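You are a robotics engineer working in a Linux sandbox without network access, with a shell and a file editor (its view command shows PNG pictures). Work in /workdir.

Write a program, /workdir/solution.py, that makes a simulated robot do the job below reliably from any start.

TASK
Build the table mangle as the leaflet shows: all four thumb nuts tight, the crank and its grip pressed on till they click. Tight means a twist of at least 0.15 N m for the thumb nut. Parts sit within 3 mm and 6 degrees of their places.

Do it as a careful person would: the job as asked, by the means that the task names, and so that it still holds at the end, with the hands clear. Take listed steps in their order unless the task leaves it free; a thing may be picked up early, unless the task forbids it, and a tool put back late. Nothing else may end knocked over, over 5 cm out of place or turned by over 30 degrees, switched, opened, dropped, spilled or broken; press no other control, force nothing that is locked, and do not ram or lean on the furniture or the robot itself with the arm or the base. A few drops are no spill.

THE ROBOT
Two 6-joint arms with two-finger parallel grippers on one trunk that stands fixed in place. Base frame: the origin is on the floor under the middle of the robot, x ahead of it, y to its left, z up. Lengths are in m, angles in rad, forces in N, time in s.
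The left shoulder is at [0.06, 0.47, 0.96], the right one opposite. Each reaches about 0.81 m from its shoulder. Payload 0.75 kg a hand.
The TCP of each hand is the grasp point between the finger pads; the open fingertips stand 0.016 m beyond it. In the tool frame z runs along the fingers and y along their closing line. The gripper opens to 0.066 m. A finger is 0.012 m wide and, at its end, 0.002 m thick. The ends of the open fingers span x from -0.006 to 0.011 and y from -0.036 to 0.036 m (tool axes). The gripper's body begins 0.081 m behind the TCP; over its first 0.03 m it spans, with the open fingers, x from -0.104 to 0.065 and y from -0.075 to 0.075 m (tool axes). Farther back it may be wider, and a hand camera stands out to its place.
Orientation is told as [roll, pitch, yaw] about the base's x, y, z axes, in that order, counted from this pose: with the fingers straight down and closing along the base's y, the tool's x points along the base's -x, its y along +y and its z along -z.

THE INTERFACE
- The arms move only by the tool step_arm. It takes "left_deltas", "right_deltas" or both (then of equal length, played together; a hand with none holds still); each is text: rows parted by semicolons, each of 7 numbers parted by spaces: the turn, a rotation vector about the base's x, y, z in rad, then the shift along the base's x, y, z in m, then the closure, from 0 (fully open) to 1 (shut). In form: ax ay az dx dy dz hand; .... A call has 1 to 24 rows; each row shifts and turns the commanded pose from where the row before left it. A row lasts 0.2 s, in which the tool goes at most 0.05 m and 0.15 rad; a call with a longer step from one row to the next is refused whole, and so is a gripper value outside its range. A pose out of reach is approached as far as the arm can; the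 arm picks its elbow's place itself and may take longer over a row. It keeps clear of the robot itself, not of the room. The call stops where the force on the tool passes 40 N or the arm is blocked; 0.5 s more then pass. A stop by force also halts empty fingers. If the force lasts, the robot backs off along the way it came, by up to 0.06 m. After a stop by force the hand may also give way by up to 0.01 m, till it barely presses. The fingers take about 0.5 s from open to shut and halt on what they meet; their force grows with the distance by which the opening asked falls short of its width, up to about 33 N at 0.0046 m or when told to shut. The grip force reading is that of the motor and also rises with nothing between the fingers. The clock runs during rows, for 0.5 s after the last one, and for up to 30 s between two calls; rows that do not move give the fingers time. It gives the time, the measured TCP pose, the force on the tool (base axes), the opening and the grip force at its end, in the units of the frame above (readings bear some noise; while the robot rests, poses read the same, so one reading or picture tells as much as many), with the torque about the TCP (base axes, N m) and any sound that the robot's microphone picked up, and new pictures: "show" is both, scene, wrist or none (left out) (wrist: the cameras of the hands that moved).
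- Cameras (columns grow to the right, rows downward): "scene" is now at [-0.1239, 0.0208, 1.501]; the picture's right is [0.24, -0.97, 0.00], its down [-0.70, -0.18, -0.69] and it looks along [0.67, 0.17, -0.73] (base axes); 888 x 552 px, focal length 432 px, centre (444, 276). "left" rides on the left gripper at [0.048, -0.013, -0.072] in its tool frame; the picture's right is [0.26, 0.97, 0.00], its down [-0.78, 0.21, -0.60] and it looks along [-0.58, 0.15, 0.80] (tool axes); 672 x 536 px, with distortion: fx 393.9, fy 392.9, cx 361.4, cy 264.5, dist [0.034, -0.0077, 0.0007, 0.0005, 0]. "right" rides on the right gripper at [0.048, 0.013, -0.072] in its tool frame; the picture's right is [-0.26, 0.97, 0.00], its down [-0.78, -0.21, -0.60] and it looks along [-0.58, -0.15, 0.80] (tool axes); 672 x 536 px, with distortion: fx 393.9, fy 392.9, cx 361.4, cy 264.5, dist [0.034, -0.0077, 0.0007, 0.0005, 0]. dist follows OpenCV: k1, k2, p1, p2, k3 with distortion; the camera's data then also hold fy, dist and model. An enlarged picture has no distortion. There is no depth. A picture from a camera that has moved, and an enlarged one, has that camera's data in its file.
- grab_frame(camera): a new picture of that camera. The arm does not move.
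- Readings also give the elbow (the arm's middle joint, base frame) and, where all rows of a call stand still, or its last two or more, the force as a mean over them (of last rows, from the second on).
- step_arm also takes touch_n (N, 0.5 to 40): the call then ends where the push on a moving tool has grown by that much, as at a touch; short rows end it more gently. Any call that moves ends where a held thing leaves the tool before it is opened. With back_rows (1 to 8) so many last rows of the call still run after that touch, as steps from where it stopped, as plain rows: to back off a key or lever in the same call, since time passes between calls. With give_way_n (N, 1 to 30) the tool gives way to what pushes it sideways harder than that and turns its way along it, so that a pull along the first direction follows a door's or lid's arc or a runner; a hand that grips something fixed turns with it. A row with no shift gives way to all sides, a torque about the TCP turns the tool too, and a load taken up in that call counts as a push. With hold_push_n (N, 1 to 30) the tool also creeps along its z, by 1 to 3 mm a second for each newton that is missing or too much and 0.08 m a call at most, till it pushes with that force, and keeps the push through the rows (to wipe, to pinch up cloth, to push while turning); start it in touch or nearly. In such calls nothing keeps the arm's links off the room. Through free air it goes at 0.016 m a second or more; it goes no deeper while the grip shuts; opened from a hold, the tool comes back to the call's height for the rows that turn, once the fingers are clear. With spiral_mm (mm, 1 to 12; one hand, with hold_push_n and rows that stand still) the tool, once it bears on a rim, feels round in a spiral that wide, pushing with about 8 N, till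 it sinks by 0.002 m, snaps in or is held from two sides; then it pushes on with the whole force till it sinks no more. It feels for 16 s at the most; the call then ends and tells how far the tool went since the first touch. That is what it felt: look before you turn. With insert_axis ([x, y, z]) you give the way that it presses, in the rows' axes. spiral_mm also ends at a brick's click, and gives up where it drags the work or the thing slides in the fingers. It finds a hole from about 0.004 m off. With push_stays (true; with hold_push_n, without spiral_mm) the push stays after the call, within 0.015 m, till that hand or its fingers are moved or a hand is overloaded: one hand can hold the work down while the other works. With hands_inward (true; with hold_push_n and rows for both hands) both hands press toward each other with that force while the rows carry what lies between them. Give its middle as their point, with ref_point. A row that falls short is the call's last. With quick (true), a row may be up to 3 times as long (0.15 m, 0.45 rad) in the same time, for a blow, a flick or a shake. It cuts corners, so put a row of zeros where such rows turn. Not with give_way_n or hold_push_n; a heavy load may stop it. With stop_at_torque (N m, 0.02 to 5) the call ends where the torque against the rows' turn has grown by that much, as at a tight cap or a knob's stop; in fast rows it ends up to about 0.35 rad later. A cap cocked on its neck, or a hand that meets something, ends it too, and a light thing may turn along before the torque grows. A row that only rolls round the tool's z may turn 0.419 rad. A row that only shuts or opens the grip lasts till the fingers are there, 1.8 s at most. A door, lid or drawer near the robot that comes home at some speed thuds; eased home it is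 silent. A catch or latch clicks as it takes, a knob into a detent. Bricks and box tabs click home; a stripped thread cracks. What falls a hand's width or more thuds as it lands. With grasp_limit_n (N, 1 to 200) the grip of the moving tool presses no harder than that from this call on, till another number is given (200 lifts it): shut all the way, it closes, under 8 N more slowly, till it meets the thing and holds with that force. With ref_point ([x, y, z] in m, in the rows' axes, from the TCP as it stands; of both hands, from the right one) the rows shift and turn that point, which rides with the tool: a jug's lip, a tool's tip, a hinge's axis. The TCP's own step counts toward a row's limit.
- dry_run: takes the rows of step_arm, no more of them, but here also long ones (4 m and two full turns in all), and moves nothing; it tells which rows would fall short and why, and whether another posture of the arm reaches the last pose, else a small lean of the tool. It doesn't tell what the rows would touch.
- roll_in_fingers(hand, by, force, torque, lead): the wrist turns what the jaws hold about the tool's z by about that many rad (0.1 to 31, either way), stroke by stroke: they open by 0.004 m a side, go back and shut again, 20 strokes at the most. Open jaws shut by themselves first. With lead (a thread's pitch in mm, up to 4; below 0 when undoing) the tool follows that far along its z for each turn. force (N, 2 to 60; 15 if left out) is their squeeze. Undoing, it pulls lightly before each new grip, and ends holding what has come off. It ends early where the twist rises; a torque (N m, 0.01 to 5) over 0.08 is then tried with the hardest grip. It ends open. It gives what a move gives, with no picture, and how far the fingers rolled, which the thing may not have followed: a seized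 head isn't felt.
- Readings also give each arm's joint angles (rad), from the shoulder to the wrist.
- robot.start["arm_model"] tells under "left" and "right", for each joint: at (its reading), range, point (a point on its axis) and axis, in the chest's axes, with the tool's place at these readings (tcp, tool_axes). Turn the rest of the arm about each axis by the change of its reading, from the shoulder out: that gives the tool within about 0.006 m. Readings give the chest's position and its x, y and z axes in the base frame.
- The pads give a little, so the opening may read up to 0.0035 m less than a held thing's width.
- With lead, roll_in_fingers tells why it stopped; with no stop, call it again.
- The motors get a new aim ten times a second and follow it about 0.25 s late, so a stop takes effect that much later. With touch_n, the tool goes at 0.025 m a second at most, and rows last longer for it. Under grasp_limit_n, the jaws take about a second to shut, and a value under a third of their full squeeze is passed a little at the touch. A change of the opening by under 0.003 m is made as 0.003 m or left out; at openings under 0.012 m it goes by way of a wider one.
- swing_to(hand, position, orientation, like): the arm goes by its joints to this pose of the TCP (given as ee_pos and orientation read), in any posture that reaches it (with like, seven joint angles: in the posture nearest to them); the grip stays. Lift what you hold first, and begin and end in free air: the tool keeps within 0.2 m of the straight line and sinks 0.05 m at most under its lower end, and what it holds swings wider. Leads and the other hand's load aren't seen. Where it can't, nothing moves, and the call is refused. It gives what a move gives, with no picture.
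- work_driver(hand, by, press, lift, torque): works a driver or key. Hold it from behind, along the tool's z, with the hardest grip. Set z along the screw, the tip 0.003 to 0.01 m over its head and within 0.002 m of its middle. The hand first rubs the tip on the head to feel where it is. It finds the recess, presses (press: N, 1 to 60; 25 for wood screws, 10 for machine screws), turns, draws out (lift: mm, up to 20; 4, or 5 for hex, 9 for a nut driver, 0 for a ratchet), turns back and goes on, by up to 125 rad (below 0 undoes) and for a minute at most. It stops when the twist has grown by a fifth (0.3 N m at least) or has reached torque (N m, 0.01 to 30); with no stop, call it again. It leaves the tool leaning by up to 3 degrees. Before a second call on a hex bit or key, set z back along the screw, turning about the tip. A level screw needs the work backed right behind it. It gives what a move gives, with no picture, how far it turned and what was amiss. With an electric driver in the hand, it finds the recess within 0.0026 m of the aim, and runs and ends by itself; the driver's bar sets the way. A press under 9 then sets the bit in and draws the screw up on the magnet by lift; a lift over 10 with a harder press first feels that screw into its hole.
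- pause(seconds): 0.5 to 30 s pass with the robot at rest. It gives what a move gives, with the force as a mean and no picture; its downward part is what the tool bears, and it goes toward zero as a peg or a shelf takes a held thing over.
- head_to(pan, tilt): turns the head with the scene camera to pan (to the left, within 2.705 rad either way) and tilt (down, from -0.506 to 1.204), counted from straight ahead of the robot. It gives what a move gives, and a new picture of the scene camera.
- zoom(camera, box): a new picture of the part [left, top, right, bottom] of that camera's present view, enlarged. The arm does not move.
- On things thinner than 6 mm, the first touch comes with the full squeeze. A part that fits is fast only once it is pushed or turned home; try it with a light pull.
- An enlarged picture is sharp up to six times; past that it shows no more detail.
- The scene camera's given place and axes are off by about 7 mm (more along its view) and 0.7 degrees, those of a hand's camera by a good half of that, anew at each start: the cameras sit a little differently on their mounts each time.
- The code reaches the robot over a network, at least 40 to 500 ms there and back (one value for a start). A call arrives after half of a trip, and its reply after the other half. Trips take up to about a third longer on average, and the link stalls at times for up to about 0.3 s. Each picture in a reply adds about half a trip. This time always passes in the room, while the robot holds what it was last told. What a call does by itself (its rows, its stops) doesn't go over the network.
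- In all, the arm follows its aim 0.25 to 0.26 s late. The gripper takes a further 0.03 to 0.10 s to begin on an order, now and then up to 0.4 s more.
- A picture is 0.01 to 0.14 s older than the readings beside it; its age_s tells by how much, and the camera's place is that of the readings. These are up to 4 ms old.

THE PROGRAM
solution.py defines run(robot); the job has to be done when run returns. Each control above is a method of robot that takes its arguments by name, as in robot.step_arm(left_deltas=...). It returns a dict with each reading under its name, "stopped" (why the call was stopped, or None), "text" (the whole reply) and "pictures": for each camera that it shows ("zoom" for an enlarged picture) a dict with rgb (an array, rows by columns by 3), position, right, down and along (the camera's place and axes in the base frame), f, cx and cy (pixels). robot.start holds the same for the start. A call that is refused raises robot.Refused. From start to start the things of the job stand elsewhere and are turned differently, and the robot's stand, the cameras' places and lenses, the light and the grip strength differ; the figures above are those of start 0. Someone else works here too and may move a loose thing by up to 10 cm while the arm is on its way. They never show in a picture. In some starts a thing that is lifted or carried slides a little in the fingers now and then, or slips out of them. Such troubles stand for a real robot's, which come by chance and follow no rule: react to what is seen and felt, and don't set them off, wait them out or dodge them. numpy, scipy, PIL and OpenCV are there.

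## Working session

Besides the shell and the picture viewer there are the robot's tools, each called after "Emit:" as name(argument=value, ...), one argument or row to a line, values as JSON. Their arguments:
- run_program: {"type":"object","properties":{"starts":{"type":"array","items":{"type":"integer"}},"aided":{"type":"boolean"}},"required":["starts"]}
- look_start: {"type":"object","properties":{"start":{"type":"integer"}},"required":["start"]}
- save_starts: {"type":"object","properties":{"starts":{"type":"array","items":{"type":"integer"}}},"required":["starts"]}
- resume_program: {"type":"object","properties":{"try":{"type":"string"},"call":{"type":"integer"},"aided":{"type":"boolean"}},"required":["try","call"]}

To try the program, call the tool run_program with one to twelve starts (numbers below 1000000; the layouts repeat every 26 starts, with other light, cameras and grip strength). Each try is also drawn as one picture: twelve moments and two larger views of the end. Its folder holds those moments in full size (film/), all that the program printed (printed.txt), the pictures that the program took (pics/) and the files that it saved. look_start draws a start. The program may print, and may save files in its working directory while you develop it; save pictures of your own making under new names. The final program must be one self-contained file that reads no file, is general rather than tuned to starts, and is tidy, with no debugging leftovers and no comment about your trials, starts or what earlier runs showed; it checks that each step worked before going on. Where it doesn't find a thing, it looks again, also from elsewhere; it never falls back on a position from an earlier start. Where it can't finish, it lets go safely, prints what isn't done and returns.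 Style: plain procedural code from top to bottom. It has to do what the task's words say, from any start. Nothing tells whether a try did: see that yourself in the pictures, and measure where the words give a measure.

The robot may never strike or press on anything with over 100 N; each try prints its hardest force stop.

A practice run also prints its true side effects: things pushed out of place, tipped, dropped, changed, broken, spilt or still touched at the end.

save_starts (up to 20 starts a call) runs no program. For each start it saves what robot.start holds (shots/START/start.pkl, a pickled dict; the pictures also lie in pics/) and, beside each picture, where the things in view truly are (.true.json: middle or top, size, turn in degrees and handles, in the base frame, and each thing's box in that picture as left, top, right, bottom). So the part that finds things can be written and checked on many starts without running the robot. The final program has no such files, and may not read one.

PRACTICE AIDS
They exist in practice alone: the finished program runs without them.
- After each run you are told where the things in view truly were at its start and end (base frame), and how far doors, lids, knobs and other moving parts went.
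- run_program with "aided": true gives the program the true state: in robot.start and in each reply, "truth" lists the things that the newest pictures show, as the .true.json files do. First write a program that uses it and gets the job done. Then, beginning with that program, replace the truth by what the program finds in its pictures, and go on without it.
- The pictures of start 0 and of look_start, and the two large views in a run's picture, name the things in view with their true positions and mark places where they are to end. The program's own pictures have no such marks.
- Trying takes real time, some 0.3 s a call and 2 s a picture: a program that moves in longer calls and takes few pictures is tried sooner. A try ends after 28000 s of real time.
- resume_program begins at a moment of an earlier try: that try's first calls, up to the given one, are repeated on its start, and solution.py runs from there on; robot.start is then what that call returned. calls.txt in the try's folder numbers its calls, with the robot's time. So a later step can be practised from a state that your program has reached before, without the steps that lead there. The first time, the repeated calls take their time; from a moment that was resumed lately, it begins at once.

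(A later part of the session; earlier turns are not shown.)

```bash
cd /workdir && ls && wc -l src/*.py && cat build.py && cat src/devtail.py
```

```text
an1.py
an10.py
an11.py
an12.py
an2.py
an3.py
an4.py
an5.py
an6.py
an7.py
an8.py
an9.py
ba.pkl
ba.py
build.py
cal1.pkl
cal1.py
dev.py
dv.py
ed.py
g1.py
g2.py
g3.py
lay.py
lay2.py
lg.py
log.txt
models_par.py
mont.py
mv.py
obs6.pkl
ov.py
ov1.py
ov2.py
pics
reg.pkl
runs
shots
solution.py
src
st.py
start0
t1.py
t2.py
t3.py
t9.py
tri.py
w1.py
w10.py
w11.py
w12.py
w13.py
w2.py
w3.py
w4.py
w5.py
w6.py
w7.py
w8.py
w9.py
w9p.py
x1.py
x2.py
x3.py
   205 src/10_math.py
    88 src/20_models.py
    80 src/25_parts.py
   271 src/30_vision.py
   190 src/40_find.py
   264 src/50_arm.py
   119 src/55_look.py
   259 src/60_plan.py
   123 src/70_survey.py
   147 src/80_handle.py
    80 src/83_nuts.py
   169 src/85_mount.py
    13 src/99_run.py
    96 src/devtail.py
    93 src/exp.py
    35 src/explib.py
    33 src/kin0.py
  2265 total
import sys,glob,os
a=dict(x.split('=') for x in sys.argv[1:] if '=' in x)
s=''.join(open(f).read() for f in sorted(glob.glob('/workdir/src/[0-9][0-9]_*.py')))
if 'final' not in sys.argv:
    r=a.get('resume')
    if r:
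        run,tag=r.split(':'); r=os.path.abspath(sorted(glob.glob(glob.glob(f'/workdir/runs/{run}*')[0]+f'/ck_*{tag}.pkl'))[-1]); print(r)
    tr=[n for n in ("pick","confirm","put_down","fit_part","offer","line_up","slide_in","survey","scout","search_bench","screw_on","press_on","hang_crank") if f'def {n}(' in s]
    s+=f'\nDEV_RESUME={r!r}\nDEV_LAST={int(a.get("last",99))}\nDEV_SCRIPT={a.get("script")!r}\nDEV_TRACE={tr!r}\n'+open('/workdir/src/devtail.py').read()
open(a.get('out','/workdir/solution.py'),'w').write(s); compile(s,'solution.py','exec')


# ================= DEV ONLY =================
import pickle, time, traceback, copy
from PIL import Image, ImageDraw
np.set_printoptions(precision=1, suppress=True, linewidth=220)
DEV = {"calls": 0, "time": 0, "depth": 0, "moves": [], "n": 0, "last": None, "t0": time.time()}
def dlog(*a):
    with open("log.txt", "a") as f: print("%4d %4.0f %s" % (DEV["calls"], DEV["time"], " " * DEV["depth"]), *a, file=f)
class Counted:
    def __init__(s, robot): s.r, s.start, s.Refused = robot, robot.start, robot.Refused
    def __getattr__(s, name):
        def call(**kw):
            r = getattr(s.r, name)(**kw); DEV["calls"] += 1; DEV["time"] = r.get("time", DEV["time"]); DEV["last"] = r
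            if r.get("stopped"): dlog("STOPPED", name, r["stopped"])
            extra = [l for l in r.get("text", "").split("\n") if l and not l.startswith(("time", "left", "right", "chest", "head pan", "stopped", "stops so far"))]
            if extra and name not in ("grab_frame", "zoom"): dlog("TEXT", name, " | ".join(extra)[:400])
            return r
        return call
def strip(cell):
    shapes = {id(v): k for k, v in SHAPES.items()}
    class P(pickle.Pickler):
        def persistent_id(s, o): return shapes.get(id(o)) if isinstance(o, dict) else "robot" if isinstance(o, Counted) else None
    return P
def dsave(cell, tag, **more):
    with open("ck_%04d_%s.pkl" % (DEV["calls"], tag), "wb") as f: strip(cell)(f).dump(dict(more, cell=cell, calls=DEV["calls"]))
def dload(path, robot=None):
    class U(pickle.Unpickler):
        def persistent_load(s, k): return robot if k == "robot" else SHAPES[k]
    return U(open(path, "rb")).load()
def mm(v): return np.round(np.asarray(v) * 1000, 1)
def pstr(T): return "%s %s" % (mm(T[:3, 3]), np.round(turn_vector(T[:3, :3]) / DEG, 1))
def wrap(name, before=None, after=None):
    inner = globals()[name]
    def outer(*a, **k):
        c = before(*a, **k) if before else None
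        DEV["depth"] += 1; t = time.process_time()
        try: r = inner(*a, **k)
        finally: DEV["depth"] -= 1
        if after: after(r, c, time.process_time() - t, *a, **k)
        return r
    globals()[name] = outer
def draw(view, things, others, name):
    im = Image.fromarray(view["rgb"]); d = ImageDraw.Draw(im); pts, _, _, own = visible_edges(view, things, others, 5.0)
    for (u, v), o in zip(project(view, pts)[0], own): d.point([(u + .5, v + .5), (u + 1.5, v + .5)], fill=(255, 0, 255) if things[o].get("rides") else (0, 255, 255))
    im.save(name, quality=88)
def _look(r, c, t, cell, hand, focus=()):
    if r is None: return dlog("look", hand["side"], "LOST")
    s = step_of(tool(hand) @ inverse(c[0]), c[0][:3, 3]); held = hand["held"]; txt = ""
    if held:
        g = step_of(hand["grasp"] @ inverse(c[1]), carry(c[1], held["shape"]["middle"])); txt = "| held %.2f/%d %s %s" % (held["score"], held["count"], mm(g[:3]), g[3:] / DEG)
    for f, p in zip(focus, c[2]):
        g = step_of(f["pose"] @ inverse(p), middle_of(f)); txt += " | %s %.2f/%d %s %s" % (f["name"][:9], f["score"], f["count"], mm(g[:3]), g[3:] / DEG)
    dlog("look", hand["side"][0], "%.1fs" % t, mm(s[:3]), s[3:] / DEG, txt)
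    os.makedirs("ov", exist_ok=True); draw(r, cell["things"] + bodies(hand, T=tool(hand))[:2], screens_of(cell, hand), "ov/%04d.jpg" % DEV["calls"])
wrap("look", lambda cell, hand, focus=(): (tool(hand), hand.get("grasp"), [f["pose"] for f in focus]), _look)
def _follow(r, c, t, cell, hand, path, contact=False, **k):
    DEV["moves"].append(dict(c, side=hand["side"], path=np.array(path), end=hand["q"].copy(), contact=contact, call=DEV["calls"], read=hand["read"], held=hand["held"] and hand["held"]["name"]))
    A, B = links(hand, path[-1])[2], links(hand, hand["q"])[2]
    if len(path) > 1 or contact: dlog("move", hand["side"][0], len(path), "by", mm(A[:3, 3] - links(hand, c["q"])[2][:3, 3]), "miss", mm(B[:3, 3] - A[:3, 3]), "F", r[hand["side"] + "_contact_force"], "C" * contact)
wrap("follow", lambda cell, hand, *a, **k: dict(q=hand["q"].copy(), aim=hand["aim"].copy(), way=hand["way"].copy(), fr=friction_of(hand, hand["q"])), _follow)
wrap("settle", lambda cell, hand, goal, tol, point=TIP, lever=0.03, loose=Z: (DEV["calls"], misfit(hand, goal, point, lever, loose)[1]), lambda r, c, t, *a, **k: dlog("settle", mm(c[1]), "->", mm(r), "in", DEV["calls"] - c[0]))
wrap("plan", None, lambda r, c, t, cell, part, goals: dlog("plan", part["name"], pstr(part["pose"]), "%.1fs" % t, r and "%s cost %.1f n%d w%.0f z@pick %s z@stop %s %s" % (
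    r["hand"]["side"], r["cost"], r["stretches"], r["width"] * 1000, np.round((part["pose"] @ r["grasp"])[:3, 2] * 10), np.round((r["stop"]["pose"] @ r["grasp"])[:3, 2] * 10), "goal" if "turn" in r["stop"] else mm(r["stop"]["pose"][:3, 3]))))
def _found(r, c, t, views, things, screens):
    for x in things[c:]: dlog("found", x["name"], pstr(x["pose"]), "r%.2f" % x["rating"], "lean" * x["leaning"])
    dlog("find %.1fs missing" % t, missing(things))
wrap("find_parts", lambda v, things, s: len(things), _found)
wrap("set_fingers", None, lambda r, c, t, cell, hand, w, **k: dlog("fingers", mm(w), "->", mm(hand["width"]), r[hand["side"] + "_gripper_force"]))
wrap("calibrate_mount", lambda cell, hand: hand["mount"], lambda r, c, t, cell, hand: dlog("mount", r, pstr(inverse(c) @ hand["mount"])))
for _n in DEV_TRACE:
    wrap(_n, (lambda n: lambda *a, **k: dlog(n.upper()))(_n), (lambda n: lambda r, c, t, *a, **k: dlog(n, "=", r if not isinstance(r, dict) else "dict") if r is not None else None)(_n))
wrap("seated", None, lambda r, c, t, cell, step, part: dlog("seated", r, pstr(part["pose"]), "seat", pstr(seat_of(cell, step)[0])))
def run(robot):
    robot = Counted(robot); first = 0; cell = None
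    try:
        if DEV_RESUME:
            ck = dload(DEV_RESUME, robot); cell, first, DEV["calls"] = ck["cell"], ck["index"], ck["calls"]; cell.setdefault("sounds", "")
        else:
            cell = set_up(robot)
        dlog("origin", mm(cell["origin"]))
        if DEV_SCRIPT: return exec(open("/workdir/" + DEV_SCRIPT).read(), dict(globals(), cell=cell, robot=robot))
        for index in range(first, min(DEV_LAST, len(STEPS))):
            dsave(cell, "s%02d" % index, index=index); DEV["index"] = index; dlog("=== STEP", index, STEPS[index][:2], "real %.0f cpu %.0f" % (time.time() - DEV["t0"], time.process_time()))
            if not do_step(cell, STEPS[index]):
                print("Not done from", index, STEPS[index][:2]); break
        else:
            dsave(cell, "s%02d" % (index + 1), index=index + 1)
            if index + 1 == len(STEPS) and "finish" in globals(): finish(cell)
        if not any(hand["held"] for hand in cell["hands"].values()):
            for hand in cell["hands"].values(): park(cell, hand)
    except Exception as e:
        dlog(traceback.format_exc()); print("CRASH", repr(e)[:200])
    finally:
        dlog("END real %.0f cpu %.0f" % (time.time() - DEV["t0"], time.process_time())); pickle.dump(DEV["moves"], open("moves.pkl", "wb"))
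        if cell: dsave(cell, "end", index=DEV.get("index", 0))
```

```bash
cd /workdir && cat src/10_math.py src/20_models.py src/25_parts.py
```

```text
"""Builds the table mangle from the parts on the bench.

Every part has a solid model. Pictures are matched against the models' edges, which tells where
the parts lie, where the hands truly are and how a part sits in the fingers.
"""
import os

os.environ.setdefault("OPENBLAS_NUM_THREADS", "1")

import cv2
import numpy as np
from scipy.linalg import block_diag
from scipy.sparse import csr_matrix
from scipy.spatial import ConvexHull, cKDTree

cv2.setNumThreads(1)
MM = 0.001
DEG = np.pi / 180
X, Y, Z = np.eye(3)
EDGE_KEYS = ("points", "along", "n1", "n2", "sharp", "length", "rank")


# ---------------------------------------------------------------- poses (4 x 4 matrices)

def unit(v):
    v = np.asarray(v, float)
    return v / np.maximum(np.linalg.norm(v, axis=-1, keepdims=True), 1e-12)


def norm(v):
    return float(np.linalg.norm(v))


def turn(vector):
    """The rotation matrix of a rotation vector."""
    return cv2.Rodrigues(np.asarray(vector, float))[0]


def turn_vector(R):
    axis = np.array([R[2, 1] - R[1, 2], R[0, 2] - R[2, 0], R[1, 0] - R[0, 1]]) / 2
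    sine, cosine = norm(axis), (np.trace(R) - 1) / 2
    if sine < 1e-4 and cosine < 0:
        return cv2.Rodrigues(np.ascontiguousarray(R))[0].ravel()
    return axis * (np.arctan2(sine, cosine) / sine if sine > 1e-9 else 1.0)


def turn_between(a, b):
    """The shortest rotation that takes direction a to direction b."""
    axis = np.cross(a, b)
    if norm(axis) < 1e-9:
        axis = np.cross(a, X if abs(a[0]) < 0.9 else Y)
    return turn(unit(axis) * angle_between(a, b))


def angle_between(a, b):
    return float(np.arccos(np.clip(unit(a) @ unit(b), -1, 1)))


def pose(at=(0, 0, 0), R=None):
    T = np.eye(4)
    T[:3, 3] = at
    if R is not None:
        T[:3, :3] = R
    return T


def spot(x, y, z, R=None):
    """A pose given in millimetres."""
    return pose(np.array([x, y, z]) * MM, R)


def inverse(T):
    return pose(-T[:3, :3].T @ T[:3, 3], T[:3, :3].T)


def carry(T, points):
    return np.asarray(points) @ T[:3, :3].T + T[:3, 3]


def nudge(step, pivot):
    """The motion that turns by step[3:] about the pivot and shifts it by step[:3]."""
    R = turn(step[3:])
    return pose(pivot + step[:3] - R @ pivot, R)


def step_of(motion, pivot):
    return np.r_[carry(motion, pivot) - pivot, turn_vector(motion[:3, :3])]


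def spread(shift, angle):
    """The covariance of a step, from its deviations in mm and degrees (one or three of each)."""
    return np.diag(np.r_[np.ones(3) * shift * MM, np.ones(3) * angle * DEG] ** 2)


# ---------------------------------------------------------------- solid models

def solid(corners):
    """The convex hull of corners (mm): its planes, and its edges with their two face normals."""
    corners = np.unique(np.round(np.asarray(corners, float), 6), axis=0) * MM
    hull = ConvexHull(corners)
    edges = []
    for face, (triangle, neighbours) in enumerate(zip(hull.simplices, hull.neighbors)):
        for k, other in enumerate(neighbours):
            n1, n2 = hull.equations[face, :3], hull.equations[other, :3]
            if other > face and n1 @ n2 < 0.9999:
                edges.append([corners[triangle[k - 1]], corners[triangle[k - 2]], n1, n2])
    distinct = np.unique(np.round(hull.equations, 4) + 0.0, axis=0, return_index=True)[1]
    return {"planes": hull.equations[distinct], "corners": corners[hull.vertices], "edges": np.array(edges)}


def block(x, y, z, top=0.0, foot=0.0, corner=0.0):
    """A box between the given bounds, its top, foot and upright corners bevelled."""
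    def outline(inset, height):
        (x0, x1), (y0, y1) = sorted(x), sorted(y)
        arc = np.linspace(0, np.pi / 2, 5)
        radius = max(corner - inset, 0.0)
        keep = inset + radius
        return [(cx + sx * radius * np.cos(a), cy + sy * radius * np.sin(a), height) for a in arc
                for cx, sx in ((x0 + keep, -1), (x1 - keep, 1)) for cy, sy in ((y0 + keep, -1), (y1 - keep, 1))]
    return solid(outline(foot, z[0]) + outline(0, z[0] + foot) + outline(0, z[1] - top) + outline(top, z[1]))


def circle(radius, centre, axis):
    count = 48 if radius > 12 else 32 if radius > 5 else 20
    a = np.arange(count)[:, None] * 2 * np.pi / count
    u = unit(np.cross(axis, X if abs(axis[0]) < 0.9 else Y))
    return np.asarray(centre) + radius * 1.003 * (np.cos(a) * u + np.sin(a) * np.cross(axis, u))


def rod(radius, ends, axis=Z, at=(0, 0, 0), bevels=(0, 0)):
    """A cylinder along an axis through a point, its two ends bevelled."""
    (a, b), (p, q) = ends, bevels
    profile = [(radius - p, a), (radius, a + p), (radius, b - q), (radius - q, b)]
    return solid(np.vstack([circle(r, np.asarray(at) + h * axis, axis) for r, h in profile]))


def mark(outline, normal):
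    """The edges of a closed outline (mm) on a face, such as the rim of a hole."""
    outline = np.asarray(outline, float) * MM
    return np.array([[a, b, normal, normal] for a, b in zip(outline, np.roll(outline, 1, 0))])


def hole(radius, centre, normal):
    return mark(circle(radius, centre, normal), normal)


def square(x, y, z):
    return mark([(x[0], y[0], z), (x[1], y[0], z), (x[1], y[1], z), (x[0], y[1], z)], Z)


def depth_in(body, points):
    """How deep points lie in a solid (below zero: outside)."""
    return -(points @ body["planes"][:, :3].T + body["planes"][:, 3]).max(axis=1)


def wire(solids, spacing):
    """Points along all edges of the solids, for finding collisions."""
    points = np.vstack([np.linspace(a, b, int(norm(b - a) / (spacing * MM)) + 2) for body in solids for a, b in body["edges"][:, :2]])
    return points[np.unique(np.round(points / (spacing * MM)), axis=0, return_index=True)[1]]


def shape(solids, marks=(), spacing=1.0):
    """A model: solids, and points along those of their edges that no other solid covers."""
    rows = []
    for index, edges in enumerate([body["edges"] for body in solids] + list(marks)):
        lengths = np.linalg.norm(edges[:, 1] - edges[:, 0], axis=1)
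        counts = np.maximum(1, np.round(lengths / (spacing * MM))).astype(int)
        share = np.concatenate([(np.arange(n) + 0.5) / n for n in counts])[:, None]
        a, b, n1, n2 = np.repeat(edges, counts, axis=0).transpose(1, 0, 2)
        points, free = a + share * (b - a), np.ones(len(a), bool)
        for other in solids[:index] + solids[index + 1:] if index < len(solids) else []:
            for out, back in ((n1, n2), (n2, n1)):
                free &= depth_in(other, points + 0.1 * MM * (out - 0.5 * unit(back - out * (out * back).sum(1)[:, None]))) < 0
        sharp = ((n1 * n2).sum(1) < 0.9) | (index >= len(solids))
        rows.append(np.c_[points, unit(b - a), n1, n2, sharp, np.repeat(lengths / counts, counts)][free])
    rows = np.vstack(rows)
    corners = np.vstack([body["corners"] for body in solids])
    low, high = corners.min(0), corners.max(0)
    return {"solids": solids, "points": rows[:, :3], "along": rows[:, 3:6], "n1": rows[:, 6:9], "n2": rows[:, 9:12],
            "sharp": rows[:, 12] > 0, "length": rows[:, 13], "rank": np.arange(len(rows)) * 0.6180339887 % 1,
            "corners": corners, "wire": wire(solids, 2 * spacing), "low": low, "high": high, "middle": (low + high) / 2, "radius": norm(high - low) / 2}


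def middle_of(thing):
    return carry(thing["pose"], thing["shape"]["middle"])


def gap_between(a, b, limit):
    """About how far two things are apart (below zero: how deep they overlap), limit at the most."""
    for p, q in ((a, b), (b, a)):
        middle = carry(inverse(q["pose"]), middle_of(p))
        if norm(middle - np.clip(middle, q["shape"]["low"], q["shape"]["high"])) > p["shape"]["radius"] + limit:
            return limit
    for p, q in ((a, b), (b, a)):
        points = carry(inverse(q["pose"]) @ p["pose"], p["shape"]["wire"])
        points = points[np.all((points > q["shape"]["low"] - limit) & (points < q["shape"]["high"] + limit), axis=1)]
        for body in q["shape"]["solids"] if len(points) else ():
            limit = min(limit, -depth_in(body, points).max())
    return limit


def gap_to(thing, others, limit):
    for other in others:
        limit = gap_between(thing, other, max(limit, 0.0)) if limit > 0 else limit
    return limit


# ---------------------------------------------------------------- the bench, the parts and the hands (mm)
# Parts are drawn as they stand in the finished mangle: x to the back, y to the left, z up.

BOTH = (-1, 1)


def span(half, middle=0.0):
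    return middle - half, middle + half


def frame_leg(side):
    return solid([(side * x, s * y, z) for s in BOTH for x, y, z in (
        (8.6, 8, 36), (36, 8, 36), (8.6, 8, 141.2), (36, 8, 141.2), (9.8, 6.8, 143), (34.8, 6.8, 143))])


def roller(stub):
    return shape([rod(20, span(80), Y, bevels=(2, 2)), rod(8, (80, 113), Y), rod(8, (-113, -80), Y)]
                 + [rod(4, (-133, -113), Y, bevels=(0.5, 0))] * stub, spacing=1.5)


def pan():
    """The pan: four walls, a floor, and the edges of its rounded outline."""
    walls = [block(span(0.7, s * 48.3), span(77), (0, 19.6)) for s in BOTH] + [block(span(48), span(0.7, s * 77.3), (0, 19.6)) for s in BOTH]
    hull = shape([block(span(49), span(78), (0, 19.6), foot=1.3, corner=5)], spacing=1.5)
    return dict(shape(walls + [block(span(48), span(77), (0, 1.5))], spacing=2), **{key: hull[key] for key in EDGE_KEYS})


def finger(side):
    """A finger, its pad in the plane y = 0. Only the outline near its tip is matched in pictures."""
    wedge = solid([(x, side * y, 16) for x in (-1.55, 8.35) for y in (0.14, 1.86)]
                  + [(x, side * y, -36) for x in (-19.8, 18.75) for y in (5.1, 24.7)])
    root = solid([(x, side * y, z) for z, xs, ys in ((-36, (-20, 20), (5, 26)), (-42, (-27, 27), (5, 31)), (-52, (-28, 28), (5, 33)),
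                                                     (-70, (-24, 24), (5, 33))) for x in xs for y in ys])
    model = shape([wedge, root], spacing=0.8)
    keep = model["points"][:, 2] > -22 * MM
    return dict(model, **{key: model[key][keep] for key in EDGE_KEYS if key != "sharp"}, sharp=np.zeros(keep.sum(), bool))


SHAPES = {
    "board": shape([block((-230.4, 69.8), span(369.8), (-10, 0))], spacing=3),
    "holders": shape(
        [block(span(43, 5.2), span(15, y), (0, 14.1)) for y in (255, 330)]
        + [block(span(3.3, x + s * 12.4), span(4.9, y), (0, 26.3), top=0.6) for x in (-121.2, -191.2) for y in (-100, 100) for s in BOTH]
        + [block(span(9.1, x), span(4.9, y), (0, 16)) for x in (-121.2, -191.2) for y in (-100, 100)]
        + [rod(4.6, (0, 9.4), at=(35.3, -347, 0)), block((-18.4, -8.8), span(7.8, -347), (0, 13.5))],
        [square(span(37, 5.2), span(9, y), 14.11) for y in (255, 330)], spacing=1.5),
    "base": shape(
        [block(span(59.8), span(112.3), (3.5, 16.2), top=1.5, corner=1.6)]
        + [block(span(41.6), span(13.5, s * 95), (16.2, 36), top=1.3) for s in BOTH]
        + [block(span(2, s * 53.3), span(49.7), (16.2, 21.2), top=1) for s in BOTH],
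        [square(span(37.6), span(9.5, s * 95), 36.01) for s in BOTH], spacing=1.5),
    "drip pan": pan(),
    "frame": shape([block(span(36), span(8), (0, 36))] + [frame_leg(s) for s in BOTH]
                   + [rod(3, (143, 158), at=(s * 24, 0, 0), bevels=(0, 0.9)) for s in BOTH], spacing=1.0),
    "lower bearing": shape(
        [block(span(8.05), span(13.6), (0, 15.9))]
        + [block((s * 8.05, s * 16), (t * 8.6, t * 13.6), (0, 15.9)) for s in BOTH for t in BOTH]
        + [block((s * 8.6, s * 16), (t * 8.6, t * 13.6), (15.9, 22.7), top=1.2) for s in BOTH for t in BOTH], spacing=0.7),
    "upper bearing": shape(
        [block(span(8.05), span(13.6), (6.8, 22.8)), rod(3, (22.8, 31.8), bevels=(0, 0.9))]
        + [block((s * 8.05, s * 16), (t * 8.6, t * 13.6), (6.8, 22.8)) for s in BOTH for t in BOTH]
        + [block((s * 8.6, s * 16), (t * 8.6, t * 13.6), (0, 6.8), foot=1.2) for s in BOTH for t in BOTH], spacing=0.7),
    "drive roller": roller(1),
    "top roller": roller(0),
    "buffer": shape([block(span(7.9), span(13.9), (0, 17.6))], [hole(3.85, (0, 0, 17.6), Z), hole(3.85, (0, 0, 0), -Z)], spacing=0.7),
    "top bar": shape(
        [block(span(35.9), (s * 83.1, s * 106.9), (0, 7.8)) for s in BOTH]
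        + [block(span(14.7), span(83.1), (0, 7.7)), block(span(8), span(61.5), (7.7, 26), top=2)],
        [hole(3.95, (s * 24, t * 95, 7.8), Z) for s in BOTH for t in BOTH], spacing=1.2),
    "thumb nut": shape([rod(8.05, (0, 3.8)), rod(10.8, (3.8, 14.9))], [hole(3.95, (0, 0, 14.9), Z), hole(3.95, (0, 0, 0), -Z)], spacing=0.7),
    "crank": shape([rod(11, (-22, 0), Y), block(span(6.6), (-21.7, -14.4), (-58, -6), foot=0.7, corner=0.7),
                    rod(3.9, (-46, -21.7), Y, (0, 0, -51.7), (0.6, 0))],
                   [hole(5.3, (0, 0, 0), Y), hole(5.3, (0, -22, 0), -Y)], spacing=0.7),
    "grip": shape([solid(np.vstack([circle(r, y * Y, Y) for r, y in ((11, 0), (11, -37), (8, -40))]))], [hole(5.1, (0, 0, 0), Y)], spacing=0.7),
    "table": shape([block((-236, 330), span(388), (-40, -10))], spacing=8),
    "leaflet": shape([solid([(x + back, y, z) for x, z in ((84, -10), (176, 288)) for y in (-232, 204) for back in (0, 40)])], spacing=8),
    "palm": shape([block((-36, 40), span(76), (-94, -66)), block((42, 66), span(12), (-91, -68)), block((-28, 28), span(28), (-140, -94)),
                   solid([(x, y, z) for y in span(29) for x, z in ((-28, -108), (-28, -125), (-66, -128), (-106, -107), (-93, -83), (-55, -100))])],
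                  spacing=4),
    "wrist": shape([block(span(38), span(36), (-222, -135))], spacing=6),
    "forearm": shape([block(span(30), span(38), (-110, 15)), block(span(27), span(30), (-300, -110))], spacing=8),
    "upper arm": shape([block((-65, 35), span(45), (0, 340))], spacing=12),
    "platform": shape([block((-300, 183), span(700), (-170, -124))] + [rod(72, (-124, 25), at=(60, s * 470, 0)) for s in BOTH], spacing=8),
    "left finger": finger(1),
    "right finger": finger(-1),
}


# ---------------------------------------------------------------- what is known of each kind of part

def spins(axis, count):
    return [turn(axis * 2 * np.pi * k / count) for k in range(count)]


def around(axis, centres, width, depth, cost=0.0):
    """Pinches across a cylinder, from all sides."""
    return [(centre, R @ X, width, depth, cost) for centre in centres for R in spins(axis, 24)[:12]]


# count; colour; the turns that leave it looking the same; the directions that point down when it
# lies stably; where its holder keeps it; and its pinches: middle (mm), closing line, width (mm), how
# far the fingertips pass that middle (mm), cost.
KINDS = {
    "drip pan": dict(
        count=1, colour="steel", same=spins(Z, 2), downs=[-Z], homes=[],
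        pinches=[((s * 48.3, y, 10), X, 1.4, 2, abs(y) / 60) for s in BOTH for y in (-55, -28, 0, 28, 55)]
        + [((x, s * 77.3, 10), Y, 1.4, 2, 0.7 + abs(x) / 60) for s in BOTH for x in (-25, 0, 25)]),
    "frame": dict(
        count=2, colour="green", same=spins(Z, 2), downs=[-Z, Y], homes=[spot(5.2, y, 0) for y in (255, 330)],
        pinches=[((s * 21, 0, z), Y, 16, 2, cost) for s in BOTH for z, cost in ((110, 0), (95, 0.2))]),
    "lower bearing": dict(
        count=2, colour="brass", same=spins(Z, 2), downs=[-Z, Z, Y, X], homes=[],
        pinches=[((0, 0, 8.5), Y, 27.2, 1, 0), ((0, 0, 9.5), X, 16.1, 1, 1), ((0, 0, 5), Y, 27.2, 1, 0.5)]
        + [((s * 10, 0, 13), Y, 27.2, 1, 2) for s in BOTH] + [((0, s * 11, 12), X, 32, 1, 2.5) for s in BOTH]),
    "upper bearing": dict(
        count=2, colour="cream", same=spins(Z, 2), downs=[-Z, Y, X], homes=[],
        pinches=[((0, 0, 14), Y, 27.2, 1, 0), ((0, 0, 16), X, 16.1, 1, 1), ((0, 0, 18), Y, 27.2, 1, 0.7)]
        + [((s * 10, 0, 14), Y, 27.2, 1, 2) for s in BOTH] + [((0, s * 11, 14), X, 32, 1, 2.5) for s in BOTH]),
    "drive roller": dict(
        count=1, colour="blue", same=spins(Y, 24), axis=Y, downs=[-Z], homes=[spot(-191.2, 0, 24)],
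        pinches=[pinch for y in (-28, -14, 0, 14, 28) for pinch in around(Y, [(0, y, 0)], 40, 5, abs(y) / 25)]),
    "top roller": dict(
        count=1, colour="cream", same=spins(Y, 24), axis=Y, downs=[-Z], homes=[spot(-121.2, 0, 24)],
        pinches=[pinch for y in (-28, -14, 0, 14, 28) for pinch in around(Y, [(0, y, 0)], 40, 5, abs(y) / 25)]),
    "buffer": dict(
        count=2, colour="red", same=spins(Z, 2) + [turn(np.pi * X), turn(np.pi * Y)], downs=[-Z, X, Y], homes=[],
        pinches=[((0, 0, 8.8), Y, 27.8, 1, 0), ((0, 0, 8.8), X, 15.8, 1, 0.3), ((0, 0, 8.8), Z, 17.6, 1, 0.3)]),
    "top bar": dict(
        count=1, colour="green", same=spins(Z, 2), downs=[-Z], homes=[],
        pinches=[((0, y, 15), X, 16, 1, abs(y) / 25) for y in (-30, -15, 0, 15, 30)]),
    "thumb nut": dict(
        count=4, colour="black", same=spins(Z, 24), axis=Z, downs=[-Z, Z, X], homes=[],
        pinches=around(Z, [(0, 0, 9)], 21.6, 1.5)),
    "crank": dict(
        count=1, colour="steel", same=[np.eye(3)], downs=[unit([1, 0, -0.076]), unit([-1, 0, -0.076]), Y],
        homes=[spot(35.3, -347, 0, np.column_stack([-Y, -Z, X]))],
        pinches=around(Y, [(0, -11, 0)], 22, 2.5) + around(Y, [(0, -7, 0)], 22, 2.5, 0.4) + around(Y, [(0, -4.5, 0)], 22, 2.5, 1)
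        + around(Y, [(0, -31, -51.7)], 7.8, 1.5, 2.5) + [((0, -18, -22), X, 13.2, 2, 2), ((0, -18, -24), Y, 7.3, 3, 2)]),
    "grip": dict(
        count=1, colour="red", same=spins(Y, 24), axis=Y, downs=[-Z, Y], homes=[],
        pinches=around(Y, [(0, -22, 0)], 22, 2.5) + around(Y, [(0, -29, 0)], 22, 2.5, 0.4)),
}


def thing_at(name, T, **more):
    return dict(name=name, shape=SHAPES[name], pose=T, **more)


def centred(name, R, middle):
    """The pose of a part that is turned by R and has its middle at the given point."""
    return pose(middle - R @ SHAPES[name]["middle"], R)


def lying_turns(name, count):
    """The orientations in which a part lies stably, count to a full turn about the vertical."""
    kind = KINDS[name]
    return [yaw @ turn_between(down, -Z) for down in kind["downs"]
            for yaw in spins(Z, count)[:1 if abs(kind.get("axis", 0 * Z) @ down) > 0.9 else count]]


def turn_apart(name, A, B):
    """The angle between two orientations of a part, its symmetry aside."""
    kind = KINDS[name]
    if "axis" in kind:
        return angle_between(A @ kind["axis"], B @ kind["axis"])
    return min(norm(turn_vector(A.T @ B @ same)) for same in kind["same"])
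```

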